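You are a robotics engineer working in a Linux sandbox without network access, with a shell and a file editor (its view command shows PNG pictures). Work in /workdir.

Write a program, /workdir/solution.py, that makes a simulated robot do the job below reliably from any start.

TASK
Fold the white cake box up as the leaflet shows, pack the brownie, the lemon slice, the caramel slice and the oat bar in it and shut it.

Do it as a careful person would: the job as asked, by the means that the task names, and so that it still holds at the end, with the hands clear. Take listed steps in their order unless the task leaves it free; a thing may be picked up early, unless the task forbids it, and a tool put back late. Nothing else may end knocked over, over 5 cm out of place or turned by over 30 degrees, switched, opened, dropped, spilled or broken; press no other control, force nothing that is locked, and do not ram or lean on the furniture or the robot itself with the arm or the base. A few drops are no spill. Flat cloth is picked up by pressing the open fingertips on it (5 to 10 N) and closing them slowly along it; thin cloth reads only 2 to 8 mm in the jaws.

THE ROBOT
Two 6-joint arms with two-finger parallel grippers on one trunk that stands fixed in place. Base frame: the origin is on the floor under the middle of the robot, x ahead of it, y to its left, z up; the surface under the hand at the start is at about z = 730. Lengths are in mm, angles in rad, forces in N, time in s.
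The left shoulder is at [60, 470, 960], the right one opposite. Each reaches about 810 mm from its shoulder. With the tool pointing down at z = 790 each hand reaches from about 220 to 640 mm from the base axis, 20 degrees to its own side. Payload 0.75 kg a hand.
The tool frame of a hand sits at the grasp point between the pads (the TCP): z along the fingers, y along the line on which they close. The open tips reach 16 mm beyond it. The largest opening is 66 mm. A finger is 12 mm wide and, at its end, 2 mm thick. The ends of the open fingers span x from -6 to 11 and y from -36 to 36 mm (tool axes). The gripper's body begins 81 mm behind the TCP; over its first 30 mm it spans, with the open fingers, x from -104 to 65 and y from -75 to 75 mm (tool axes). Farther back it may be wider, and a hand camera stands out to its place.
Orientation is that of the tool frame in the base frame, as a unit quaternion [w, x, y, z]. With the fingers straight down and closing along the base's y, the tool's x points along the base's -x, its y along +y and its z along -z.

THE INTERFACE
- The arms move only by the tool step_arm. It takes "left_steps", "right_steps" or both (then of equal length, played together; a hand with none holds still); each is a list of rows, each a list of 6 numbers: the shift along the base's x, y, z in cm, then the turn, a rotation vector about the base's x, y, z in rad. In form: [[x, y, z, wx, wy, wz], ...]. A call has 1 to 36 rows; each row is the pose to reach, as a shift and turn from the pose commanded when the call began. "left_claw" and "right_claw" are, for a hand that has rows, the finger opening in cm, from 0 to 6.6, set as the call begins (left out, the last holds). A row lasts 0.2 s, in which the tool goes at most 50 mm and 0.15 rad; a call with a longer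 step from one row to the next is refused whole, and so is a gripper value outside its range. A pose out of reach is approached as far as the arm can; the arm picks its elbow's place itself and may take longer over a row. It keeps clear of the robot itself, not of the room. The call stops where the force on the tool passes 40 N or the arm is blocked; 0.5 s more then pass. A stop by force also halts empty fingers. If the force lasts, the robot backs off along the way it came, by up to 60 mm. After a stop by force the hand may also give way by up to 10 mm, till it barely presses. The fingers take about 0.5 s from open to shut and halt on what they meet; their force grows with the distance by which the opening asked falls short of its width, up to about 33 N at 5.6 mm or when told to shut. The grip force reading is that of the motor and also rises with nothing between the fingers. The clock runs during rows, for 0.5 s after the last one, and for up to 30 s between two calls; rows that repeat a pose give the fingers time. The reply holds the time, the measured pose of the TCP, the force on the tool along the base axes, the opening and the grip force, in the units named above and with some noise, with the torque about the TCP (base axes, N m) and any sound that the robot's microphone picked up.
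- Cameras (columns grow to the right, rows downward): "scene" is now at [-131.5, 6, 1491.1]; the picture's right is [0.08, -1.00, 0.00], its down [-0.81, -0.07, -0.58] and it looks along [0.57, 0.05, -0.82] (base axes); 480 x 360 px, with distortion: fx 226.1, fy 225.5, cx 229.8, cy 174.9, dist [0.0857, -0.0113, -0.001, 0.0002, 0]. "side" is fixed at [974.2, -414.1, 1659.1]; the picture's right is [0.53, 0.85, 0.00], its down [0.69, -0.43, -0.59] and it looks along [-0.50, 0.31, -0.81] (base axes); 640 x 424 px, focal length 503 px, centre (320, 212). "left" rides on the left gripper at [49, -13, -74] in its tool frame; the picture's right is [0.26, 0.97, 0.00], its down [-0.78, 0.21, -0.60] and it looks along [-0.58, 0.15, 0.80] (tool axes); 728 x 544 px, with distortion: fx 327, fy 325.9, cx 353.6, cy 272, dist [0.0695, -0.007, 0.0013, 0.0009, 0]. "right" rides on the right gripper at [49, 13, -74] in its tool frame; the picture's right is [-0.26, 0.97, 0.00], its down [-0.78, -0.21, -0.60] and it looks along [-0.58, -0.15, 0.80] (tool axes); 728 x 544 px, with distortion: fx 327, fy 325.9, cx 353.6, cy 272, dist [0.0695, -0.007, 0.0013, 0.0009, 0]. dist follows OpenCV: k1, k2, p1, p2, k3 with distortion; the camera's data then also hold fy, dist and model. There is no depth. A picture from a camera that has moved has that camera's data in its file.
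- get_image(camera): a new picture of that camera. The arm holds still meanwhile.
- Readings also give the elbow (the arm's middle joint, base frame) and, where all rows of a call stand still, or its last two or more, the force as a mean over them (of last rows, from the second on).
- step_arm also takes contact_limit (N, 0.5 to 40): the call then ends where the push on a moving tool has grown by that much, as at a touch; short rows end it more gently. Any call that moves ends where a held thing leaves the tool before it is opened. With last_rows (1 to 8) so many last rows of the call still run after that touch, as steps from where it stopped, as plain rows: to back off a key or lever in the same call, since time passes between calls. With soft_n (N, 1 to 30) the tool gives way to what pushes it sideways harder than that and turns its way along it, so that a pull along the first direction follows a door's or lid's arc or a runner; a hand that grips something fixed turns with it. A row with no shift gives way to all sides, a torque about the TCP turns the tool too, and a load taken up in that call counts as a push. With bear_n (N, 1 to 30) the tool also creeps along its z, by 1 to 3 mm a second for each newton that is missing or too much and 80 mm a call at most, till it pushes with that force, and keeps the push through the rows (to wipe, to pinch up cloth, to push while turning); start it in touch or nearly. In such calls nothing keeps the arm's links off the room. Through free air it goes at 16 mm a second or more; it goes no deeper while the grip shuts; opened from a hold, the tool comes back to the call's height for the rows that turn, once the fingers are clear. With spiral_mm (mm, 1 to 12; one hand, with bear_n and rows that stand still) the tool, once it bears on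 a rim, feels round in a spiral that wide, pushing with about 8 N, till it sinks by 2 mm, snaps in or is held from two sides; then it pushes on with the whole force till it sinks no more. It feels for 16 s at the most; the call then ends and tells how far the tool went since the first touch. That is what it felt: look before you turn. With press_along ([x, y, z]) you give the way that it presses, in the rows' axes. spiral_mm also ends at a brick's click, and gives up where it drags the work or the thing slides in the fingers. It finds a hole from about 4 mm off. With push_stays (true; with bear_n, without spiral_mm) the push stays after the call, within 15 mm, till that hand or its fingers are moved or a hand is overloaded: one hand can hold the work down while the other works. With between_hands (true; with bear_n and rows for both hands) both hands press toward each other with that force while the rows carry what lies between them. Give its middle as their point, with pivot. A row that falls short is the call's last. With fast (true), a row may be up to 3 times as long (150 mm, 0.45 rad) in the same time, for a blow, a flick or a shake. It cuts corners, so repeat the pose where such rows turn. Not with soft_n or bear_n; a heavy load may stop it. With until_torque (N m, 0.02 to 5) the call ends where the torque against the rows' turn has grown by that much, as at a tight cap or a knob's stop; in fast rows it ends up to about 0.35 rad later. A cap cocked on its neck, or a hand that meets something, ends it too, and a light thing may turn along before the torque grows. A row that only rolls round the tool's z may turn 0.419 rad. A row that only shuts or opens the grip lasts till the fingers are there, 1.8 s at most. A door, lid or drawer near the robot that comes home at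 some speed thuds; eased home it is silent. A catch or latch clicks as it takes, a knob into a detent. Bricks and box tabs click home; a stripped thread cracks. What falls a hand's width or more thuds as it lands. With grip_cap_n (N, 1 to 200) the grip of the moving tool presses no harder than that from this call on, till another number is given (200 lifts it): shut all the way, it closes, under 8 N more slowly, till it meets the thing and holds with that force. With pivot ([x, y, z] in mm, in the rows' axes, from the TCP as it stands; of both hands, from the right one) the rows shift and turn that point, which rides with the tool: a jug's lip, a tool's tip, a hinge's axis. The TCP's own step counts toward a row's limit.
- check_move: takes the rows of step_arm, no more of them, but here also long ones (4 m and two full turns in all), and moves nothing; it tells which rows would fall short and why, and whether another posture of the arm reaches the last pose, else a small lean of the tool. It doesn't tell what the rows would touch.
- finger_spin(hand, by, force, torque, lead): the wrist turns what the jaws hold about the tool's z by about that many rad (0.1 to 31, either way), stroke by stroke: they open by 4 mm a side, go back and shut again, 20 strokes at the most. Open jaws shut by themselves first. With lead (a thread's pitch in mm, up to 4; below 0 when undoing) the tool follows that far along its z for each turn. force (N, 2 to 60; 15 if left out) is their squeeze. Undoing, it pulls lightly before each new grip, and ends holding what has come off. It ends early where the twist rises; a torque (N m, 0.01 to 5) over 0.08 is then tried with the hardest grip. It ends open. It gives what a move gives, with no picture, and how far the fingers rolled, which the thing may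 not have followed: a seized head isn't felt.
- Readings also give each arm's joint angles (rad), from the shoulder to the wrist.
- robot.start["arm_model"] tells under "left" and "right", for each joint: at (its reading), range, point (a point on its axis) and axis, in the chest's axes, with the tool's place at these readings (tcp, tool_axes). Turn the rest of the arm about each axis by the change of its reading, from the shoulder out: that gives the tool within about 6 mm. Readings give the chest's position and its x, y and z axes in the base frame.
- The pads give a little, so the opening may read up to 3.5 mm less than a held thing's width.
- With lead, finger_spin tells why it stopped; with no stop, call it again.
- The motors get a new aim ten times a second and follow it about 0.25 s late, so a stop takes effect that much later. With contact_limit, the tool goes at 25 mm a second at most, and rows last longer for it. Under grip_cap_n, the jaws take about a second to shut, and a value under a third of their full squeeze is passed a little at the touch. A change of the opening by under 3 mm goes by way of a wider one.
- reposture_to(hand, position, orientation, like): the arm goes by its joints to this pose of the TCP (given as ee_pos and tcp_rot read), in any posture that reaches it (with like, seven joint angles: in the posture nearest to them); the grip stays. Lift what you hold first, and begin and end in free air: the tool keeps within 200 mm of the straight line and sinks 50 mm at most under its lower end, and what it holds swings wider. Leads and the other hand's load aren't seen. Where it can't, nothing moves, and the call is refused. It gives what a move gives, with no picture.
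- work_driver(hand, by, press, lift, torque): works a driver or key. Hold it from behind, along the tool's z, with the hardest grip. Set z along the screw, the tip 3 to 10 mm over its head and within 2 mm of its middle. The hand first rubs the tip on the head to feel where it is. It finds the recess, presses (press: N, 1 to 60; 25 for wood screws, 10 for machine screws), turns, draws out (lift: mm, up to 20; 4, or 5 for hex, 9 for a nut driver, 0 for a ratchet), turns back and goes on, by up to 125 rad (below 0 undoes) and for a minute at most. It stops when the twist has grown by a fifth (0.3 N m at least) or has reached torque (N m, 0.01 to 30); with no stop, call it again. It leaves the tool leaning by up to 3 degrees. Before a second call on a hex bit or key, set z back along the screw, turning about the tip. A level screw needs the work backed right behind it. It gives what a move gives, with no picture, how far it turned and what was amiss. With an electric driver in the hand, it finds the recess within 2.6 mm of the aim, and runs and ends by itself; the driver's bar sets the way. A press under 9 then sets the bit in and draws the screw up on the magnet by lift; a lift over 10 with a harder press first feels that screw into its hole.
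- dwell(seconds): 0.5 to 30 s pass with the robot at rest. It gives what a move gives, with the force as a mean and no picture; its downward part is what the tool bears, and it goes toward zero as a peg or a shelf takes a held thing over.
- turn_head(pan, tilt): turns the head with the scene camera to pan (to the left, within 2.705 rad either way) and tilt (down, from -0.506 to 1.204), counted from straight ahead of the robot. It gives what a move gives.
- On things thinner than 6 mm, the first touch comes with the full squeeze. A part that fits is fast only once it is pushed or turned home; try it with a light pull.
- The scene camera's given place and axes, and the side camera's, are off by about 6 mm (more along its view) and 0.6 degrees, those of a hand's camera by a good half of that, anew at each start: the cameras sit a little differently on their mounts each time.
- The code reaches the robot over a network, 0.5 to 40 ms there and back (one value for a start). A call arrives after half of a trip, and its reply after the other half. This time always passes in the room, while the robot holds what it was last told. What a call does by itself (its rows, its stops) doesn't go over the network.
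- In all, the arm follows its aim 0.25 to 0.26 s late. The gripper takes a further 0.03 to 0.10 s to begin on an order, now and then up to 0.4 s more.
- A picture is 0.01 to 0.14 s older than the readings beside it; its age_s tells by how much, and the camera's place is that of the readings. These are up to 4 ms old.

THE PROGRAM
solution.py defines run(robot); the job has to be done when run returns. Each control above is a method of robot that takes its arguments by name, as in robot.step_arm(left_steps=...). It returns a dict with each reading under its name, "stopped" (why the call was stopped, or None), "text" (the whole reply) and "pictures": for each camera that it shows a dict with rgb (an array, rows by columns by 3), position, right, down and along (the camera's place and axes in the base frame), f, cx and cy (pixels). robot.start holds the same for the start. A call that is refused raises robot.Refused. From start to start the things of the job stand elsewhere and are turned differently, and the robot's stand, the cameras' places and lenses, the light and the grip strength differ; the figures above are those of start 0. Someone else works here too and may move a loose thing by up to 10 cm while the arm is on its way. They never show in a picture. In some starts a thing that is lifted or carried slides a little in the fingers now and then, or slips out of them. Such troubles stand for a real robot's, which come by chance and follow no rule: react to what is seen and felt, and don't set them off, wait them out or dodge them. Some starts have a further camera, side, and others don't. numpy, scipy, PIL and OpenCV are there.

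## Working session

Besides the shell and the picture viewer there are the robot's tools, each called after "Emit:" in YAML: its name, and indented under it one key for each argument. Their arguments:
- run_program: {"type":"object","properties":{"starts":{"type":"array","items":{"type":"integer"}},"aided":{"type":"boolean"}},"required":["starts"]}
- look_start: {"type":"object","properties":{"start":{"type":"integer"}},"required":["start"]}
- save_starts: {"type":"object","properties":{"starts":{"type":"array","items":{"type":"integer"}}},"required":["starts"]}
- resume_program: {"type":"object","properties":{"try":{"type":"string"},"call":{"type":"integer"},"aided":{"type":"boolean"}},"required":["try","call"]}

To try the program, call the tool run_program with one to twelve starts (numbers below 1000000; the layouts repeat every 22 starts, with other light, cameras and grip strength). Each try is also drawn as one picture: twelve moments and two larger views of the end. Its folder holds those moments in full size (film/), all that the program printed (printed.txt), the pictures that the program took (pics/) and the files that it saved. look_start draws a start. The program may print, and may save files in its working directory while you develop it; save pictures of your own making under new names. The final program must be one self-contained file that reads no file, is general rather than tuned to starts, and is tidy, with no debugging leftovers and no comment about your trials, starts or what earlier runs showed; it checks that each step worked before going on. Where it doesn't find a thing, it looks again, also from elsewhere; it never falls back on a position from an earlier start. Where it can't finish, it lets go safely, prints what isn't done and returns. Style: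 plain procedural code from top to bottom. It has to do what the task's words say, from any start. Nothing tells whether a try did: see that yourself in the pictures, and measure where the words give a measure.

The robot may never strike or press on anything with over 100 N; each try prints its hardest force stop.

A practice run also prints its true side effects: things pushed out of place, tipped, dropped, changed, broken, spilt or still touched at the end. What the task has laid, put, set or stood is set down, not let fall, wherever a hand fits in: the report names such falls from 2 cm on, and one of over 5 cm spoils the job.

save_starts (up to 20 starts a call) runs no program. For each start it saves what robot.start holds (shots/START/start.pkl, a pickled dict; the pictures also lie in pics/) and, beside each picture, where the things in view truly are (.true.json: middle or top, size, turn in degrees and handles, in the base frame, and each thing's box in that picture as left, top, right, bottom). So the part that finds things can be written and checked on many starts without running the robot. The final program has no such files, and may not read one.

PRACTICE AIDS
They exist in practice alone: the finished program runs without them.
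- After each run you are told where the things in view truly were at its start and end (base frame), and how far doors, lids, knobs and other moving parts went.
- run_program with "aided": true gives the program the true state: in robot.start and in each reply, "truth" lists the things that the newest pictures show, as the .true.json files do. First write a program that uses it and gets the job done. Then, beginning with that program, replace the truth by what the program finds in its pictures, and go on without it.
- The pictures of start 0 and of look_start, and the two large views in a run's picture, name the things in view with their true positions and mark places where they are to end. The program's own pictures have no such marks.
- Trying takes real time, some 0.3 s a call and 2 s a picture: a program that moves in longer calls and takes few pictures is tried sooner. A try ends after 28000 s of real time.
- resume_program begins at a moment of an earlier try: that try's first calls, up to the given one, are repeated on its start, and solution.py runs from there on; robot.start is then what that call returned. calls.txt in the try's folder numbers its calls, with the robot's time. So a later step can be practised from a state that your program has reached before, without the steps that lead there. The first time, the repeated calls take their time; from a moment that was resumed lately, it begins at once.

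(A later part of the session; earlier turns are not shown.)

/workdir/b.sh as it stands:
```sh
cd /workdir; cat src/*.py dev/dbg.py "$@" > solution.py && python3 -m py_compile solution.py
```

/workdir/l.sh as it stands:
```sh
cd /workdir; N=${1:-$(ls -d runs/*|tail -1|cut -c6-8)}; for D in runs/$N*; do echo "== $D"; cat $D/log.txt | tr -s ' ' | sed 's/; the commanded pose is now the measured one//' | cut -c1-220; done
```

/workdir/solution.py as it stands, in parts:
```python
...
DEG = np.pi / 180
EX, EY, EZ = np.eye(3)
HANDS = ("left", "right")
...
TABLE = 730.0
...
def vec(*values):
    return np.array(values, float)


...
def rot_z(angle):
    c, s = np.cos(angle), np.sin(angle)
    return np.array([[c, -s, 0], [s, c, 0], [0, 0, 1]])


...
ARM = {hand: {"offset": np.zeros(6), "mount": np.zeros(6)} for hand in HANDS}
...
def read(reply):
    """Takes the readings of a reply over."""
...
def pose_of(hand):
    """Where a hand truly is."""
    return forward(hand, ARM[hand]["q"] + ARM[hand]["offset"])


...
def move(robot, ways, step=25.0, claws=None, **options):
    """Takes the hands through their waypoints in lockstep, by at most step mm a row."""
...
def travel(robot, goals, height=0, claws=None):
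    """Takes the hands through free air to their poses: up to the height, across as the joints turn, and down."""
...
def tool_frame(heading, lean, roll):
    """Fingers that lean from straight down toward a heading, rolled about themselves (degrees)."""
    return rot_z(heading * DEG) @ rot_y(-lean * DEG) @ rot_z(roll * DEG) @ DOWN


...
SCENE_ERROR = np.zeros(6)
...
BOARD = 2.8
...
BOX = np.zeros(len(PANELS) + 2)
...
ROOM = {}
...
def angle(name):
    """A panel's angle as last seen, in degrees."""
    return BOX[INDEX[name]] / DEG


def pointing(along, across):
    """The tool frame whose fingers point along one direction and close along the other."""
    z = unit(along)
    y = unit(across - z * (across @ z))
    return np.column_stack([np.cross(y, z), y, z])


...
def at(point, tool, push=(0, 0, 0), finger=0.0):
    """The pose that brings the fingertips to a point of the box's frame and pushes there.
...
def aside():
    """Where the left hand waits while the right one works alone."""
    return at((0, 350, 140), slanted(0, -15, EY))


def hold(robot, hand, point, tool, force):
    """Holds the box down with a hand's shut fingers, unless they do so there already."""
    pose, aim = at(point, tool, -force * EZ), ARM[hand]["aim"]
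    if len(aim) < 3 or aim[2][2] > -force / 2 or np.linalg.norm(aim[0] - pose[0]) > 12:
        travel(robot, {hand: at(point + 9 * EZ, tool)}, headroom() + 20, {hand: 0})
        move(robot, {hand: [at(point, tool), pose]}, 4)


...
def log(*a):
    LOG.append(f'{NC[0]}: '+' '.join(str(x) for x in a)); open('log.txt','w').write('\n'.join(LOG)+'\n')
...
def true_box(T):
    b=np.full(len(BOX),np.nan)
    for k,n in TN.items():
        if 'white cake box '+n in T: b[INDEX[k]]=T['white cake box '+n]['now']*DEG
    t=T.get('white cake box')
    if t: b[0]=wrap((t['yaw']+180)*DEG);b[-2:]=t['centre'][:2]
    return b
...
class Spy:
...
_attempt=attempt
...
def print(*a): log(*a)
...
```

Emit:
run_program:
  starts: [123]
  aided: true

```text
start 123: the program ran to its end; ended at 878 s after 378 calls; force stops 1, the hardest at 41 N; side effects: none; picture: runs/061_start123/film.png
truly, at the start (base frame, mm): white cake box middle [426.0, -54.0, 731.0], turned -171.0 degrees; brownie middle [276.0, 260.0, 746.0], turned -93.0 degrees; white cake box inside top [426.0, -56.0, 733.0], turned -171.0 degrees; lemon slice middle [348.0, 259.0, 744.0], turned -98.0 degrees; caramel slice middle [420.0, 253.0, 745.0], turned -100.0 degrees; oat bar middle [491.0, 239.0, 745.0], turned -94.0 degrees; small steel tray middle [383.0, 252.0, 735.0], turned -96.0 degrees; chimney biscuit middle [468.0, 478.0, 766.0], turned -90.0 degrees; white cake box right front ear middle [282.0, 36.0, 731.0], turned to -0.0 degrees (shut 90.0, open 0.0); white cake box right side middle [300.0, -75.0, 731.0], turned to 0.0 degrees (shut 90.0, open 0.0); forked tree biscuit middle [516.0, 478.0, 776.0], turned -90.0 degrees; white cake box inner wall middle [398.0, 113.0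, 731.0], turned to -0.0 degrees (shut 90.0, open 0.0); white cake box front wall middle [407.0, 57.0, 731.0], turned to -0.0 degrees (shut 90.0, open 0.0); forked tree biscuit middle [564.0, 478.0, 776.0], turned -90.0 degrees; white cake box wall top middle [402.0, 85.0, 731.0], turned to -0.0 degrees (shut 90.0, open 0.0); white cake box right back ear middle [319.0, -185.0, 731.0], turned to 0.0 degrees (shut 90.0, open 0.0)
truly, at the end (base frame, mm): white cake box middle [380.0, -47.0, 731.0], turned -180.0 degrees; brownie middle [276.0, 260.0, 746.0], turned -93.0 degrees; white cake box inside top [380.0, -49.0, 733.0], turned -180.0 degrees; lemon slice middle [348.0, 259.0, 744.0], turned -98.0 degrees; caramel slice middle [420.0, 253.0, 745.0], turned -100.0 degrees; oat bar middle [491.0, 239.0, 745.0], turned -94.0 degrees; white cake box inner wall middle [380.0, 52.0, 797.0], turned to 23.2 degrees (shut 90.0, open 0.0); white cake box left back ear middle [457.0, -124.0, 760.0], turned to 101.1 degrees (shut 90.0, open 0.0); white cake box wall top middle [380.0, 70.0, 775.0], turned to 56.4 degrees (shut 90.0, open 0.0); white cake box left lid wing middle [498.0, -269.0, 732.0], turned to 0.1 degrees (shut 90.0, open 0.0); white cake box lid middle [381.0, -266.0, 731.0], turned to 0.0 degrees (shut 90.0, open 0.0); white cake box back wall middle [381.0, -159.0, 731.0], turned to 0.0 degrees (shut 90.0, open 0.0); white cake box right front ear middle [307.0, 33.0, 758.0], turned to 96.3 degrees (shut 90.0, open 0.0); white cake box front wall middle [380.0, 56.0, 752.0], turned to 52.1 degrees (shut 90.0, open 0.0); white cake box right back ear middle [306.0, -125.0, 758.0], turned to 101.4 degrees (shut 90.0, open 0.0); white cake box left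 front ear middle [456.0, 33.0, 760.0], turned to 96.5 degrees (shut 90.0, open 0.0)
truly, parts that move: white cake box right front ear turns from 90 (shut) to 0 (open) degrees: -0 at the start, -27.8 to 170.9 on the way, 96.3 at the end; white cake box right side turns from 90 (shut) to 0 (open) degrees: 0 at the start, 0 to 148 on the way, 88.1 at the end; white cake box inner wall turns from 90 (shut) to 0 (open) degrees: -0 at the start, -0.4 to 61.1 on the way, 23.2 at the end; white cake box front wall turns from 90 (shut) to 0 (open) degrees: -0 at the start, -0.2 to 92.8 on the way, 52.1 at the end; white cake box wall top turns from 90 (shut) to 0 (open) degrees: -0 at the start, -0.1 to 97.4 on the way, 56.4 at the end; white cake box right back ear turns from 90 (shut) to 0 (open) degrees: 0 at the start, -27.8 to 172 on the way, 101.4 at the end; white cake box lid flap turns from 90 (shut) to 0 (open) degrees: 0 at the start, 0 to 0.3 on the way, 0.3 at the end; white cake box right lid wing turns from 90 (shut) to 0 (open) degrees: 0 at the start, 0 to 0.2 on the way, 0.2 at the end
```

```bash
cd /workdir; ./l.sh
```

```text
== runs/061_start123
51: drag_blank
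56: see th=2 x=416 y=-142 | err 
56: drag_blank
61: see th=2 I=2 x=413 y=-143 | err 
63: see th=2 I=2 Ebn=2 x=413 y=-142 | err 
63: hold left
65: prise
74: see th=2 I=2 Sn=18 x=415 y=-142 | err 
74: hold left
74: sweep
80: see th=2 I=2 Sn=87 Ebn=-10 x=417 y=-142 | err Efn+11
82: see th=2 I=2 Sn=87 Efn=-12 Ebn=-10 x=415 y=-144 | err 
82: hold left
82: prise
91: see I=2 Sn=87 Efn=-12 Ebn=-10 Sf=5 Ebf=2 x=414 y=-144 | err 
91: hold left
91: prise
100: see I=2 Sn=87 Efn=-12 Ebn=-10 Sf=8 Ebf=2 x=408 y=-145 | err 
100: hold left
100: prise
109: see th=-3 I=2 Sn=87 Efn=-12 Ebn=-10 Sf=24 Ebf=2 x=404 y=-145 | err 
109: hold left
109: sweep
115: see th=-6 Sn=87 Efn=-12 Ebn=-10 Sf=88 Eff=-2 x=394 y=-146 | err Sf+5
116: carry_box
123: see I=2 B=-2 L=3 Sn=87 Efn=-12 Ebn=-11 Sf=83 Wf=2 x=401 y=-147 | err L+3
123: push_ears near ['left', 'right']
140: see I=2 L=3 Sn=82 Efn=98 Ebn=103 Sf=83 Wf=2 x=401 y=-149 | err L+3
140: carry_box
147: see th=3 I=2 B=-2 L=3 Sn=82 Efn=97 Ebn=103 Sf=83 x=352 y=-148 | err L+3
147: push_ears far ['left', 'right']
164: UNSEEN th=3 I=2 B=-2 L=3 Sn=82 Efn=97 Ebn=103 Sf=83 x=352 y=-148 | err th-12 Eff-23 Ebf-104 x+26 y+58
164: carry_box
171: see th=4 I=3 L=2 Sn=82 Efn=97 Ebn=102 Sf=83 Eff=23 Ebf=103 x=354 y=-148 | err I+3
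171: push_ears far ['left']
183: see th=4 F=-2 I=4 L=2 Sn=82 Efn=98 Ebn=102 Sf=81 Eff=98 Ebf=102 x=356 y=-151 | err 
183: prise
192: see th=5 I=4 L=2 Sn=81 Efn=96 Ebn=102 Sf=81 Eff=98 Ebf=102 x=356 y=-159 | err I+4
192: prise
201: see th=6 I=4 L=2 Sn=81 Efn=96 Ebn=102 Sf=81 Eff=97 Ebf=102 x=358 y=-171 | err I+4
201: carry_box
208: see th=4 I=5 L=2 Sn=82 Efn=96 Ebn=102 Sf=83 Eff=97 Ebf=101 x=350 y=-149 | err 
208: prise
217: see th=5 T=-2 I=4 L=2 Sn=81 Efn=96 Ebn=102 Sf=83 Eff=97 Ebf=101 x=352 y=-161 | err I+3
217: prise
226: see th=6 I=4 L=2 Sn=81 Efn=96 Ebn=102 Sf=83 Eff=97 Ebf=101 x=354 y=-168 | err I+4
226: prise
235: see th=7 I=4 L=2 Sn=81 Efn=96 Ebn=102 Sf=83 Eff=97 Ebf=101 x=356 y=-175 | err I+4
235: carry_box
242: see th=4 I=4 L=3 Sn=82 Efn=96 Ebn=101 Sf=83 Eff=97 Ebf=101 x=352 y=-149 | err L+3
242: prise
251: see th=5 I=3 L=3 Sn=81 Efn=96 Ebn=101 Sf=83 Eff=97 Ebf=101 x=355 y=-159 | err 
251: prise
260: see th=6 T=2 I=5 L=3 Sn=81 Efn=96 Ebn=101 Sf=82 Eff=96 Ebf=101 x=356 y=-169 | err 
260: prise
269: see th=7 T=5 I=5 L=3 Sn=81 Efn=95 Ebn=101 Sf=83 Eff=97 Ebf=101 x=357 y=-179 | err T+5 I-3
269: carry_box
276: see th=4 F=-2 T=6 I=7 L=3 Sn=82 Efn=96 Ebn=101 Sf=83 Eff=96 Ebf=101 x=353 y=-150 | err L+3
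276: swing_front
286: see th=4 F=41 T=4 I=7 L=3 Sn=81 Efn=96 Ebn=102 Sf=83 Eff=97 Ebf=100 x=350 y=-152 | err T+3 I-4 L+3
286: carry_box
293: see F=40 T=7 I=11 L=3 Sn=82 Efn=95 Ebn=101 Sf=83 Eff=95 Ebf=101 x=381 y=-45 | err T+6 L+3
293: lock_front
307: see th=2 F=65 T=21 I=20 L=3 Sn=82 Efn=94 Ebn=101 Sf=88 Eff=93 Ebf=101 x=378 y=-47 | err F+13 T-15 L+3 Efn-3 Sf+5 x+3 y+10
307: lock_front
321: UNSEEN th=2 F=52 T=35 I=20 L=3 Sn=82 Efn=94 Ebn=101 Sf=88 Eff=93 Ebf=101 x=378 y=-57 | err T-21 I-14 L+3 Sn-6 Efn+4 Eff+6 x+4 y-9
321: lock_front
335: UNSEEN th=2 F=52 T=56 I=34 L=3 Sn=88 Efn=94 Ebn=101 Sf=88 Eff=93 Ebf=101 x=378 y=-48 | err th+8 I+4 L+3 Efn+5 Sf+5 x+16 y-5
335: carry_box
342: see F=53 T=53 I=32 L=3 Sn=87 Ebn=101 Sf=83 Eff=96 Ebf=101 x=380 y=-39 | err L+3
342: lock_front
356: see th=-5 F=51 T=48 I=35 L=2 Sn=86 Ebn=103 Sf=84 Eff=96 Ebf=101 x=371 y=-40 | err T-8 I+15 Efn+3
356: carry_box
363: see F=52 T=56 I=20 L=3 Sn=88 Ebn=101 Sf=83 Eff=96 Ebf=101 x=382 y=-42 | err L+3
363: lock_front
369: STOP stopped in row 2 (left hand): the force on the tool passed its limit at 41 N (the readings are from after the stop); the commanded pose is now the mea
376: see F=52 T=58 I=21 L=3 Sn=87 Ebn=102 Sf=83 Eff=96 Ebf=101 x=379 y=-47 | err L+3 Efn-8
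378: Not finished: the front wall's tabs are not locked
```

```bash
cd /workdir && cat > r.sh <<'EOF'
# r.sh RUN CALL files...: builds a solution.py that restores the state of that moment and runs exp(robot)
cd /workdir; R=$(ls -d runs/$1*); N=$2; shift; shift
python3 - $R $N > /tmp/st.py <<'PY'
import sys,base64
print(f'''
def run(robot):
    import base64
    r=pickle.loads(base64.b64decode({base64.b64encode(open(f"{sys.argv[1]}/st{sys.argv[2]}.pkl","rb").read())!r}))
    for h in HANDS: ARM[h].update(r['ARM'][h])
    BOX[:]=r['BOX'];SCENE_ERROR[:]=r['SCENE_ERROR'];ROOM.update(r['ROOM']);NC[0]={sys.argv[2]}
    try: exp(Spy(robot))
    except (GiveUp,Stopped) as e: log('FAIL',e)
def sync(robot,cam='side'):
    robot.get_image(camera=cam);t=true_box(TR);BOX[1:-2]=np.where(np.isnan(t),BOX,t)[1:-2];return t
def loc(p): return (p-vec(*BOX[-2:],TABLE))@rot_z(BOX[0])
''')
PY
./b.sh /tmp/st.py "$@"
EOF
cat > dev/x1.py <<'EOF'
def exp(robot):
    h='right';t0=sync(robot,h);off=(BOX-t0)[[0,-2,-1]]
    for names,crease,out,length,across in((['far wall'],vec(101.6,-70,0),EX,51.2,-EX),(['near wall'],vec(-101.6,-70,0),-EX,51.2,-EX),(['top','inner'],vec(-55,142,0),EY,54,EY)):
        inset=62-length
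        def pose(lean, opening, force=0, height=0, inward=0, leverage=1):
            point, tool, push = at(crease + (BOARD + height) * EZ - inset * out, pointing(out * np.tan(lean * DEG) - EZ, across),-force * EZ - inward * out, -(out @ across) * opening / 2)
            return point, tool, push * vec(1, 1, 1, leverage, leverage, leverage)
        def st():
            p,R=pose_of(h);w=ARM[h]['width'];s=out@across;a,b=loc(p-R[:,1]*s*w/2)-crease,loc(p+R[:,1]*s*w/2)-crease
            return f"in {a@out:.1f},{a[2]:.1f} dz {b[2]-a[2]:.1f} w{w:.1f} g{ARM[h]['grip']:.0f} F{ARM[h]['force']@out:.0f},{ARM[h]['force'][2]:.0f} |"
        if out[1]: travel(robot,{'left':aside()},60)
        for cap,tilt in itertools.product((15,9),(-1.3,-2,-2.7)):
            def go(robot):
                if not out[1]: hold(robot,'left',vec(0, 100, BOARD), tool_frame(-70, 40, 0), 18)
                travel(robot, {h: pose(tilt+.2, 66, 0, 8)}, 20, {h: 66})
                move(robot, {h: [pose(tilt+.2, 66), pose(tilt+.2, 66, 10, leverage=0), pose(tilt+.2, 66, 20, leverage=0.3)]}, 3);S.append(st())
                move(robot, {h: [pose(tilt, 61, 20, 0, 2, 0.3)] * 3}, 4, {h: 46}, grip_cap_n=cap);S.append(st())
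                move(robot, {h: [pose(l,61,22,0,2) for l in (0,4,8)]},8);S.append(st())
                sync(robot,h);S.append(round(sum(angle(n) for n in names),1))
                move(robot, {h: [pose(0,61,5),pose(0,66,0,3)]},8,{h:66})
            S=[];_attempt(robot,go);log(names[0][:3],cap,tilt,*S)
            t=sync(robot,h);BOX[[0,-2,-1]]=np.where(np.isnan(t),BOX,t)[[0,-2,-1]]+off
EOF
./r.sh 061 63 dev/x1.py
```

```text
bash: ./r.sh: Permission denied
```

Emit:
resume_program:
  try: "061_start123"
  call: 63
  aided: true

```text
start 123: the program crashed; ended at 175 s after 0 calls; force stops 0; side effects: none; picture: runs/062_start123/film.png
truly, at the start (base frame, mm): white cake box middle [426.0, -54.0, 731.0], turned -171.0 degrees; brownie middle [276.0, 260.0, 746.0], turned -93.0 degrees; white cake box inside top [426.0, -56.0, 733.0], turned -171.0 degrees; lemon slice middle [348.0, 259.0, 744.0], turned -98.0 degrees; caramel slice middle [420.0, 253.0, 745.0], turned -100.0 degrees; oat bar middle [491.0, 239.0, 745.0], turned -94.0 degrees; small steel tray middle [383.0, 252.0, 735.0], turned -96.0 degrees; chimney biscuit middle [468.0, 478.0, 766.0], turned -90.0 degrees; white cake box right front ear middle [282.0, 36.0, 731.0], turned to -0.0 degrees (shut 90.0, open 0.0); white cake box right side middle [300.0, -75.0, 731.0], turned to 0.0 degrees (shut 90.0, open 0.0); forked tree biscuit middle [516.0, 478.0, 776.0], turned -90.0 degrees; white cake box inner wall middle [398.0, 113.0, 731.0], turned to -0.0 degrees (shut 90.0, open 0.0); white cake box front wall middle [407.0, 57.0, 731.0], turned to -0.0 degrees (shut 90.0, open 0.0); forked tree biscuit middle [564.0, 478.0, 776.0], turned -90.0 degrees; white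 cake box wall top middle [402.0, 85.0, 731.0], turned to -0.0 degrees (shut 90.0, open 0.0); white cake box right back ear middle [319.0, -185.0, 731.0], turned to 0.0 degrees (shut 90.0, open 0.0)
truly, at the end (base frame, mm): white cake box middle [413.0, -142.0, 732.0], turned -178.0 degrees; brownie middle [276.0, 260.0, 746.0], turned -93.0 degrees; white cake box inside top [414.0, -144.0, 733.0], turned -178.0 degrees; lemon slice middle [348.0, 259.0, 744.0], turned -98.0 degrees; caramel slice middle [420.0, 253.0, 745.0], turned -100.0 degrees; oat bar middle [491.0, 239.0, 745.0], turned -94.0 degrees; white cake box front wall middle [410.0, -30.0, 732.0], turned to 0.0 degrees (shut 90.0, open 0.0); white cake box wall top middle [408.0, -1.0, 732.0], turned to 0.5 degrees (shut 90.0, open 0.0); white cake box right back ear middle [291.0, -258.0, 732.0], turned to 0.0 degrees (shut 90.0, open 0.0); white cake box inner wall middle [407.0, 28.0, 732.0], turned to 0.0 degrees (shut 90.0, open 0.0); white cake box right side middle [286.0, -146.0, 732.0], turned to 0.0 degrees (shut 90.0, open 0.0); white cake box right front ear middle [283.0, -34.0, 732.0], turned to 0.0 degrees (shut 90.0, open 0.0); white cake box back wall middle [417.0, -254.0, 731.0], turned to -0.0 degrees (shut 90.0, open 0.0); white cake box left front ear middle [536.0, -25.0, 732.0], turned to 0.0 degrees (shut 90.0, open 0.0); white cake box right lid wing middle [305.0, -368.0, 732.0], turned to 0.2 degrees (shut 90.0, open 0.0); white cake box lid middle [421.0, -361.0, 731.0], turned to 0.0 degrees (shut 90.0, open 0.0)
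truly, parts that move: white cake box right front ear turns from 90 (shut) to 0 (open) degrees: -0 at the start, -0 to -0 on the way, 0 at the end; white cake box right side turns from 90 (shut) to 0 (open) degrees: 0 at the start, 0 to 0 on the way, 0 at the end; white cake box inner wall turns from 90 (shut) to 0 (open) degrees: -0 at the start, -0 to -0 on the way, 0 at the end; white cake box front wall turns from 90 (shut) to 0 (open) degrees: -0 at the start, -0 to -0 on the way, 0 at the end; white cake box wall top turns from 90 (shut) to 0 (open) degrees: -0 at the start, -0 to 0.5 on the way, 0.5 at the end; white cake box right back ear turns from 90 (shut) to 0 (open) degrees: 0 at the start, 0 to 0 on the way, 0 at the end; white cake box lid flap turns from 90 (shut) to 0 (open) degrees: 0 at the start, 0 to 0.3 on the way, 0.3 at the end; white cake box right lid wing turns from 90 (shut) to 0 (open) degrees: 0 at the start, 0 to 0.2 on the way, 0.2 at the end
Traceback (most recent call last):
  File "solution.py", line 1438, in run
    def run(robot): _run(Spy(robot))
                    ~~~~^^^^^^^^^^^^
  File "solution.py", line 1363, in run
    seat_cameras(robot.start)
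    ~~~~~~~~~~~~^^^^^^^^^^^^^
  File "solution.py", line 268, in seat_cameras
    position, axes = stated_pose(start["pictures"][hand])
                                 ~~~~~~~~~~~~~~~~~^^^^^^
KeyError: 'left'
```

```bash
cd /workdir; ./l.sh
```

```text
== runs/062_start123cat: runs/062_start123/log.txt: No such file or directory
```

```bash
cd /workdir && ls && chmod +x r.sh && cat r.sh b.sh l.sh && cat dev/x1.py && wc -l src/*.py dev/dbg.py
```

```text
__pycache__
b.sh
dev
l.sh
pics
r.sh
runs
shots
solution.py
src
start0
# r.sh RUN CALL files...: builds a solution.py that restores the state of that moment and runs exp(robot)
cd /workdir; R=$(ls -d runs/$1*); N=$2; shift; shift
python3 - $R $N > /tmp/st.py <<'PY'
import sys,base64
print(f'''
def run(robot):
    import base64
    r=pickle.loads(base64.b64decode({base64.b64encode(open(f"{sys.argv[1]}/st{sys.argv[2]}.pkl","rb").read())!r}))
    for h in HANDS: ARM[h].update(r['ARM'][h])
    BOX[:]=r['BOX'];SCENE_ERROR[:]=r['SCENE_ERROR'];ROOM.update(r['ROOM']);NC[0]={sys.argv[2]}
    try: exp(Spy(robot))
    except (GiveUp,Stopped) as e: log('FAIL',e)
def sync(robot,cam='side'):
    robot.get_image(camera=cam);t=true_box(TR);BOX[1:-2]=np.where(np.isnan(t),BOX,t)[1:-2];return t
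def loc(p): return (p-vec(*BOX[-2:],TABLE))@rot_z(BOX[0])
''')
PY
./b.sh /tmp/st.py "$@"
cd /workdir; cat src/*.py dev/dbg.py "$@" > solution.py && python3 -m py_compile solution.py
cd /workdir; N=${1:-$(ls -d runs/*|tail -1|cut -c6-8)}; for D in runs/$N*; do echo "== $D"; cat $D/log.txt | tr -s ' ' | sed 's/; the commanded pose is now the measured one//' | cut -c1-220; done
def exp(robot):
    h='right';t0=sync(robot,h);off=(BOX-t0)[[0,-2,-1]]
    for names,crease,out,length,across in((['far wall'],vec(101.6,-70,0),EX,51.2,-EX),(['near wall'],vec(-101.6,-70,0),-EX,51.2,-EX),(['top','inner'],vec(-55,142,0),EY,54,EY)):
        inset=62-length
        def pose(lean, opening, force=0, height=0, inward=0, leverage=1):
            point, tool, push = at(crease + (BOARD + height) * EZ - inset * out, pointing(out * np.tan(lean * DEG) - EZ, across),-force * EZ - inward * out, -(out @ across) * opening / 2)
            return point, tool, push * vec(1, 1, 1, leverage, leverage, leverage)
        def st():
            p,R=pose_of(h);w=ARM[h]['width'];s=out@across;a,b=loc(p-R[:,1]*s*w/2)-crease,loc(p+R[:,1]*s*w/2)-crease
            return f"in {a@out:.1f},{a[2]:.1f} dz {b[2]-a[2]:.1f} w{w:.1f} g{ARM[h]['grip']:.0f} F{ARM[h]['force']@out:.0f},{ARM[h]['force'][2]:.0f} |"
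        if out[1]: travel(robot,{'left':aside()},60)
        for cap,tilt in itertools.product((15,9),(-1.3,-2,-2.7)):
            def go(robot):
                if not out[1]: hold(robot,'left',vec(0, 100, BOARD), tool_frame(-70, 40, 0), 18)
                travel(robot, {h: pose(tilt+.2, 66, 0, 8)}, 20, {h: 66})
                move(robot, {h: [pose(tilt+.2, 66), pose(tilt+.2, 66, 10, leverage=0), pose(tilt+.2, 66, 20, leverage=0.3)]}, 3);S.append(st())
                move(robot, {h: [pose(tilt, 61, 20, 0, 2, 0.3)] * 3}, 4, {h: 46}, grip_cap_n=cap);S.append(st())
                move(robot, {h: [pose(l,61,22,0,2) for l in (0,4,8)]},8);S.append(st())
                sync(robot,h);S.append(round(sum(angle(n) for n in names),1))
                move(robot, {h: [pose(0,61,5),pose(0,66,0,3)]},8,{h:66})
            S=[];_attempt(robot,go);log(names[0][:3],cap,tilt,*S)
            t=sync(robot,h);BOX[[0,-2,-1]]=np.where(np.isnan(t),BOX,t)[[0,-2,-1]]+off
  253 src/a_arm.py
  346 src/b_see.py
  148 src/c_cal.py
   58 src/d_cake.py
  167 src/e_work.py
  232 src/f_fold.py
  109 src/g_pack.py
   72 src/h_run.py
   53 dev/dbg.py
 1438 total
```

```bash
cd /workdir && cat src/a_arm.py src/e_work.py
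```

```text
"""Fold the cake box, pack the four cakes in it and shut it.

Lengths are in mm and angles in rad. A hand's pose is the point midway between the
ends of its fingers together with the rotation matrix of its tool frame.
"""
import itertools

import cv2
import numpy as np
from scipy.ndimage import gaussian_filter, map_coordinates
from scipy.spatial.transform import Rotation

DEG = np.pi / 180
EX, EY, EZ = np.eye(3)
HANDS = ("left", "right")
SIGN = {"left": 1.0, "right": -1.0}
TABLE = 730.0


class GiveUp(Exception):
    """A step could not be finished."""


class Stopped(Exception):
    """The robot cut a move short."""


def vec(*values):
    return np.array(values, float)


def unit(v):
    return v / np.linalg.norm(v)


def wrap(angle):
    return (angle + np.pi) % (2 * np.pi) - np.pi


def rot(vector):
    return cv2.Rodrigues(np.asarray(vector, float))[0]


def rotvec(matrix):
    return Rotation.from_matrix(matrix).as_rotvec()


def rot_y(angle):
    c, s = np.cos(angle), np.sin(angle)
    return np.array([[c, 0, s], [0, 1, 0], [-s, 0, c]])


def rot_z(angle):
    c, s = np.cos(angle), np.sin(angle)
    return np.array([[c, -s, 0], [s, c, 0], [0, 0, 1]])


# ---------------------------------------------------------------- the arms

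SHOULDER = {hand: vec(60, 470 * SIGN[hand], 960) for hand in HANDS}
UPPER_ARM = vec(59.55, 0, 300)
FOREARM = 300.0
WRIST_TO_TCP = 200.0
TIP = vec(4, 0, 16)
STIFFNESS = vec(80, 230, 230, 30, 60, 15)
DOWN = np.diag([-1.0, 1, -1])

# Corners of the hand, from the fingertips in the tool's axes.
HAND_CORNERS = np.array([(x, way * y, z) for way in (1, -1) for x, y, z in (
    (0, 36, 0), (0, 75, -97), (62, 40, -77), (-108, 25, -97), (-108, 25, -150), (0, 50, -250))], float)

# Per arm: its readings, the pose last aimed at and the one commanded for it, and how far the
# true joints (offset) and the camera (mount) are from the read ones.
ARM = {hand: {"offset": np.zeros(6), "mount": np.zeros(6)} for hand in HANDS}
SOUNDS = []


def forward(hand, q):
    """The pose of a hand at the joint angles q."""
    upper = rot_z(q[0]) @ rot_y(q[1])
    fore = upper @ rot_y(q[2])
    tool = fore @ rot_z(q[3]) @ rot_y(q[4]) @ rot_z(q[5])
    wrist = SHOULDER[hand] + upper @ UPPER_ARM + fore[:, 2] * FOREARM
    return wrist + tool @ (TIP + EZ * WRIST_TO_TCP), tool


def inverse(hand, point, tool):
    """The joint angles for a pose, with the elbow up and the wrist bent down."""
    wrist = point - tool @ (TIP + EZ * WRIST_TO_TCP) - SHOULDER[hand]
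    upper, crook = np.linalg.norm(UPPER_ARM), np.arctan2(UPPER_ARM[0], UPPER_ARM[2])
    bend = np.arccos(np.clip((wrist @ wrist - upper**2 - FOREARM**2) / (2 * upper * FOREARM), -1, 1))
    heading = np.arctan2(wrist[1], wrist[0])
    lean = (np.arctan2(np.hypot(wrist[0], wrist[1]), wrist[2])
            - np.arctan2(FOREARM * np.sin(bend), upper + FOREARM * np.cos(bend)))
    m = (rot_z(heading) @ rot_y(lean + bend)).T @ tool
    return vec(heading, lean - crook, bend + crook, np.arctan2(m[1, 2], m[0, 2]),
               np.arccos(np.clip(m[2, 2], -1, 1)), np.arctan2(m[2, 1], -m[2, 0]))


def slack(q):
    """How far the joints sag beyond their command, and the half width of their dead band."""
    fore = rot_y(q[1] + q[2])
    wrist = fore @ rot_z(q[3])
    along = (wrist @ rot_y(q[4]))[:, 2]
    moment = vec(-along[1], along[0], 0)
    sag = vec(0, 0.987 * np.sin(q[1] + 0.196) + 0.55 * fore[0, 2] + 0.05 * along[0],
              0.527 * fore[0, 2] + 0.2 * along[0], 0.6 * moment @ fore[:, 2],
              0.3 * moment @ wrist[:, 1] + 0.05, 0)
    band = vec(0.233, 0.231 + 0.431 * sag[1], 0.487, 0.11, 0.11, 0.37)
    return sag * DEG, band * DEG


def read(reply):
    """Takes the readings of a reply over."""
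    for hand in HANDS:
        w, x, y, z = reply[hand + "_tcp_rot"]
        tool = Rotation.from_quat([x, y, z, w]).as_matrix()
        ARM[hand]["q"] = inverse(hand, reply[hand + "_ee_pos"] + tool @ TIP, tool)
        ARM[hand]["width"] = reply[hand + "_width"]
        ARM[hand]["force"] = np.array(reply[hand + "_wrist_force"])
        ARM[hand]["torque"] = np.array(reply[hand + "_torque"])
        ARM[hand]["grip"] = reply[hand + "_grip_force"]
    SOUNDS.extend(line for line in reply["text"].splitlines() if "heard" in line)


def pose_of(hand):
    """Where a hand truly is."""
    return forward(hand, ARM[hand]["q"] + ARM[hand]["offset"])


def reposture(robot, hand, point, tool):
    """Sends an arm to a pose by its joints, after which its commanded pose is known."""
    x, y, z, w = Rotation.from_matrix(tool).as_quat()
    read(robot.reposture_to(hand=hand, position=(point - tool @ TIP).tolist(), orientation=[w, x, y, z]))
    ARM[hand]["command"] = point, tool
    ARM[hand]["unsure"] = False
    ARM[hand]["aim"] = pose_of(hand)


def jacobian(hand, q):
    """How far the fingertips go (m) and turn (rad) for each rad of each joint."""
    point, tool = forward(hand, q)
    moved = [forward(hand, q + step) for step in np.eye(6) * 1e-5]
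    return np.array([np.r_[(p - point) / 1000, rotvec(r @ tool.T)] for p, r in moved]).T * 1e5


def commands_for(hand, poses):
    """The poses to command so that the hand, for all its sag and friction, follows the given ones.

    A third item in a pose is the force with which the fingertips are to push there.
    """
    arm = ARM[hand]
    sag, band = slack(arm["q"])
    lead = np.clip(wrap(inverse(hand, *arm["command"]) + sag - arm["q"]) / band, -1, 1)
    last = arm["q"]
    commands = []
    for pose in poses:
        q = inverse(hand, *pose[:2]) - arm["offset"]
        sag, band = slack(q)
        lead = np.clip(lead + wrap(q - last) / (0.12 * band + 0.02 * DEG), -1, 1)
        strain = jacobian(hand, q).T @ pose[2] / STIFFNESS if len(pose) > 2 else 0
        commands.append(forward(hand, q - sag + lead * band + strain))
        last = q
    return commands


def rows_between(starts, goals, step, turn):
    """Evenly spaced poses of each hand from its start to its goal."""
    rows = 1 + int(max(max(np.linalg.norm(goals[hand][0] - starts[hand][0]) / step,
                           np.linalg.norm(rotvec(goals[hand][1] @ starts[hand][1].T)) / turn) for hand in goals))
    return [{hand: between(starts[hand], goals[hand], (row + 1) / rows) for hand in goals} for row in range(rows)]


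def play(robot, paths, claws=None, **options):
    """Takes the hands through their poses, one pose a row; claws are openings in mm."""
    rows = [{hand: ARM[hand]["command"] for hand in paths}]
    for goals in zip(*(commands_for(hand, poses) for hand, poses in paths.items())):
        rows += rows_between(rows[-1], dict(zip(paths, goals)), 45, 0.14)
    commands = {hand: [row[hand][:2] for row in rows[1:]] for hand in paths}
    for first in range(0, len(rows) - 1, 36):
        call = dict(options)
        for hand in paths:
            point, tool = ARM[hand]["command"]
            part = commands[hand][first:first + 36]
            call[hand + "_steps"] = [np.r_[(p - r @ TIP - point + tool @ TIP) / 10, rotvec(r @ tool.T)].tolist()
                                     for p, r in part]
            if claws and hand in claws and first == 0:
                call[hand + "_claw"] = claws[hand] / 10
        reply = robot.step_arm(**call)
        read(reply)
        for hand in paths:
            ARM[hand]["command"] = commands[hand][first:first + 36][-1]
            ARM[hand]["aim"] = paths[hand][-1]
        if reply["stopped"] or "out of reach" in reply["text"]:
            for hand in HANDS:
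                ARM[hand]["command"] = forward(hand, ARM[hand]["q"] - 0.6 * slack(ARM[hand]["q"])[0])
                ARM[hand]["aim"] = pose_of(hand)
                ARM[hand]["unsure"] = True
            raise Stopped(reply["stopped"] or "out of reach")


def between(a, b, share):
    pushes = [pose[2] if len(pose) > 2 else np.zeros(6) for pose in (a, b)]
    return (a[0] + (b[0] - a[0]) * share, rot(rotvec(b[1] @ a[1].T) * share) @ a[1],
            pushes[0] + (pushes[1] - pushes[0]) * share)


def move(robot, ways, step=25.0, claws=None, **options):
    """Takes the hands through their waypoints in lockstep, by at most step mm a row."""
    paths = {hand: [] for hand in ways}
    last = {hand: ARM[hand]["aim"] for hand in ways}
    for index in range(max(len(way) for way in ways.values())):
        goal = {hand: way[min(index, len(way) - 1)] for hand, way in ways.items()}
        rows = 1 + int(max(max(np.linalg.norm(goal[hand][0] - last[hand][0]) / step,
                               np.linalg.norm(rotvec(goal[hand][1] @ last[hand][1].T)) / 0.09)
                           for hand in ways))
        for hand in ways:
            paths[hand] += [between(last[hand], goal[hand], (row + 1) / rows) for row in range(rows)]
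        last = goal
    play(robot, paths, claws, **options)


def raised(pose, height):
    """The pose, lifted if need be to this height over the table."""
    return vec(*pose[0][:2], max(pose[0][2], TABLE + height)), pose[1]


def travel(robot, goals, height=0, claws=None):
    """Takes the hands through free air to their poses: up to the height, across as the joints turn, and down."""
    ways = {}
    for hand, goal in goals.items():
        start, end = raised(ARM[hand]["aim"], height), raised(goal, height)
        joints = np.linspace(inverse(hand, *start), inverse(hand, *end), 6)[1:-1]
        heights = np.linspace(start[0][2], end[0][2], 6)[1:-1] - TABLE
        ways[hand] = [start] + [raised(forward(hand, q), z) for q, z in zip(joints, heights)] + [end, goal, goal]
    move(robot, ways, 35, claws)


def tool_frame(heading, lean, roll):
    """Fingers that lean from straight down toward a heading, rolled about themselves (degrees)."""
    return rot_z(heading * DEG) @ rot_y(-lean * DEG) @ rot_z(roll * DEG) @ DOWN


def stretch(hand, point, tool):
    """How far the wrist is from the shoulder at a pose."""
    return np.linalg.norm(point - tool @ (TIP + EZ * WRIST_TO_TCP) - SHOULDER[hand])


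def parked(hand):
    """A pose that leaves the scene camera's view of the table free."""
    return vec(380, 400 * SIGN[hand], TABLE + 240), DOWN


# ---------------------------------------------------------------- working at the box

def angle(name):
    """A panel's angle as last seen, in degrees."""
    return BOX[INDEX[name]] / DEG


def pointing(along, across):
    """The tool frame whose fingers point along one direction and close along the other."""
    z = unit(along)
    y = unit(across - z * (across @ z))
    return np.column_stack([np.cross(y, z), y, z])


def slanted(toward_x, toward_y, across):
    """Fingers that slant from straight down by these degrees toward x and y."""
    return pointing(vec(np.tan(toward_x * DEG), np.tan(toward_y * DEG), -1), across)


def at(point, tool, push=(0, 0, 0), finger=0.0):
    """The pose that brings the fingertips to a point of the box's frame and pushes there.

    With finger, it is the one fingertip that far along the tool's y that does so.
    """
    turn = rot_z(BOX[0])
    lever, push = turn @ tool @ EY * finger, turn @ push
    return vec(*BOX[-2:], TABLE) + turn @ point - lever, turn @ tool, np.r_[push, np.cross(lever, push) / 1000]


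def headroom():
    """A height at which the fingertips pass over the box."""
    return max(placed(panel_frames(BOX), EDGE_OWNER, EDGE_POINT)[:, 2].max() - TABLE + 25, 60)


def aside():
    """Where the left hand waits while the right one works alone."""
    return at((0, 350, 140), slanted(0, -15, EY))


def hold(robot, hand, point, tool, force):
    """Holds the box down with a hand's shut fingers, unless they do so there already."""
    pose, aim = at(point, tool, -force * EZ), ARM[hand]["aim"]
    if len(aim) < 3 or aim[2][2] > -force / 2 or np.linalg.norm(aim[0] - pose[0]) > 12:
        travel(robot, {hand: at(point + 9 * EZ, tool)}, headroom() + 20, {hand: 0})
        move(robot, {hand: [at(point, tool), pose]}, 4)


def rise(robot, height, hands=HANDS):
    move(robot, {hand: [ARM[hand]["aim"][:2], raised(ARM[hand]["aim"], height)] for hand in hands})


def let_go(robot):
    """Loosens both hands, draws them up out of the work and makes sure of their poses."""
    claws = {hand: min(66, ARM[hand]["width"] + 10) for hand in HANDS}
    poses = {hand: pose_of(hand) for hand in HANDS}
    for hands in (HANDS, ("right",), ("left",), HANDS):
        try:
            move(robot, {hand: [ARM[hand]["aim"][:2]] * 2 for hand in hands}, claws=claws, grip_cap_n=200)
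            move(robot, {hand: [raised((poses[hand][0] - 40 * poses[hand][1][:, 2], poses[hand][1]), height)
                                for height in (0, 110)] for hand in hands}, 15)
            if hands == HANDS:
                break
        except (Stopped, robot.Refused):
            continue
    for hand in HANDS:
        if ARM[hand]["unsure"]:
            reposture(robot, hand, *ARM[hand]["command"])


def attempt(robot, action, *arguments):
    """Does an action; if the robot cuts it short, the hands let go. Tells whether it ran to its end."""
    try:
        action(robot, *arguments)
        return True
    except (Stopped, robot.Refused):
        let_go(robot)
        return False


def believe(views, guess, moved):
    """Takes over the box's state from the views, if they show the box and the moved panels well."""
    box, doubt, seen = track(views, guess, moved)
    shown, due = support(seen, box, ALL_PANELS)
    if (shown < max(0.6 * due, 20) or max(doubt[-2:]) > 1.5
            or any(np.divide(*support(seen, box, family([name]))) < 0.4 for name in moved)):
        return False
    BOX[:] = box
    return True


def look_round(robot, moved):
    """Finds the box anew: first with the scene camera, then from three sides with the hands."""
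    height = 270 if "lid" in moved or "back" in moved else max(headroom() + 20, 130)
    for _ in range(2):
        travel(robot, {hand: parked(hand) for hand in HANDS}, height)
        views = [take(robot, "scene")]
        guess = find_box(views[0], BOX, BOX[0] + np.arange(-45, 46, 5) * DEG)
        if guess is not None:
            BOX[:] = guess
        for hand, point, tool in (("right", (0, -250), slanted(0, 10, -EX)), ("right", (0, -90), slanted(0, 5, -EX)),
                                  ("left", (-50, 160), slanted(5, -20, EX))):
            travel(robot, {hand: at((*point, height), tool)}, claws={hand: 66})
            views.append(take(robot, hand))
            travel(robot, {hand: raised(parked(hand), height)})
        if believe(views, BOX, moved):
            return
    raise GiveUp("the box can't be made out")


def look(robot, hand, pose, moved):
    """Looks at the box from a pose, and from elsewhere if that doesn't show it well."""
    travel(robot, {hand: pose}, pose[0][2] - TABLE, {hand: 66})
    if not believe([take(robot, hand)], BOX, moved):
        look_round(robot, moved)


def lies_at(place, within):
    return np.linalg.norm(BOX[-2:] - place[:2]) < within and abs(BOX[0] - place[2]) < within / 200


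def pressing(hand, spot, height, force=0):
    """A pose for shut fingers on or over a spot of the blank, leaning as far as the arm's reach asks."""
    point = at((*spot, height), DOWN)[0]
    away = (point - SHOULDER[hand])[:2]
    lean = np.arcsin(np.clip((np.linalg.norm(away) - 520) / 216, 0.1, 0.68)) / DEG
    return point, tool_frame(np.arctan2(*away[::-1]) / DEG, lean, 80 * SIGN[hand]), np.r_[-force * EZ, 0, 0, 0]


def drag_blank(robot, place):
    """Slides the flat blank with the fingertips of both hands, first away from the tray and the leaflet."""
    spots = {hand: (np.clip(330 - at((0, y, 0), DOWN)[0][0], -30, 50), y) for hand, y in zip(HANDS, (120, -170))}
    travel(robot, {hand: pressing(hand, spots[hand], 12) for hand in HANDS}, 90, {hand: 0 for hand in HANDS})
    move(robot, {hand: [pressing(hand, spots[hand], 2), pressing(hand, spots[hand], 2, 6)] for hand in HANDS}, 5)
    start = BOX[[-2, -1, 0]]
    corner = np.r_[np.minimum(start, place)[:2], (start[2] + place[2]) / 2]
    ways = {hand: [] for hand in HANDS}
    for stage in (corner, place):
        BOX[[-2, -1, 0]] = stage
        for hand in HANDS:
            ways[hand].append(pressing(hand, spots[hand], 2, 6))
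    move(robot, {hand: ways[hand] + [ways[hand][-1], pressing(hand, spots[hand], 70)] for hand in HANDS}, 8)


def carry_box(robot, place):
    """Slides the box by its far wall."""
    def grip(height):
        return at((101.6, -35, height), slanted(0, 18, -EX))

    travel(robot, {"right": grip(70), "left": aside()}, headroom(), {"right": 44})
    move(robot, {"right": [grip(28)]}, 12)
    move(robot, {"right": [grip(28)] * 5}, claws={"right": 0}, grip_cap_n=20)
    BOX[[-2, -1, 0]] = place
    move(robot, {"right": [grip(28)] * 2}, 8)
    move(robot, {"right": [grip(28)] * 3 + [grip(70)]}, 15, {"right": 30}, grip_cap_n=200)


def bring_box(robot, place, within):
    """Brings the box to a place (x, y, turn), unless it is that near to it already."""
    for _ in range(5):
        if lies_at(place, within):
            return
        attempt(robot, carry_box if angle("far wall") > 70 else drag_blank, place)
        look(robot, "right", at((0, -90, headroom() + 20), slanted(0, 0, -EX)), {})
        within += 2
    raise GiveUp("the box can't be slid to where the hands can work on it")
```

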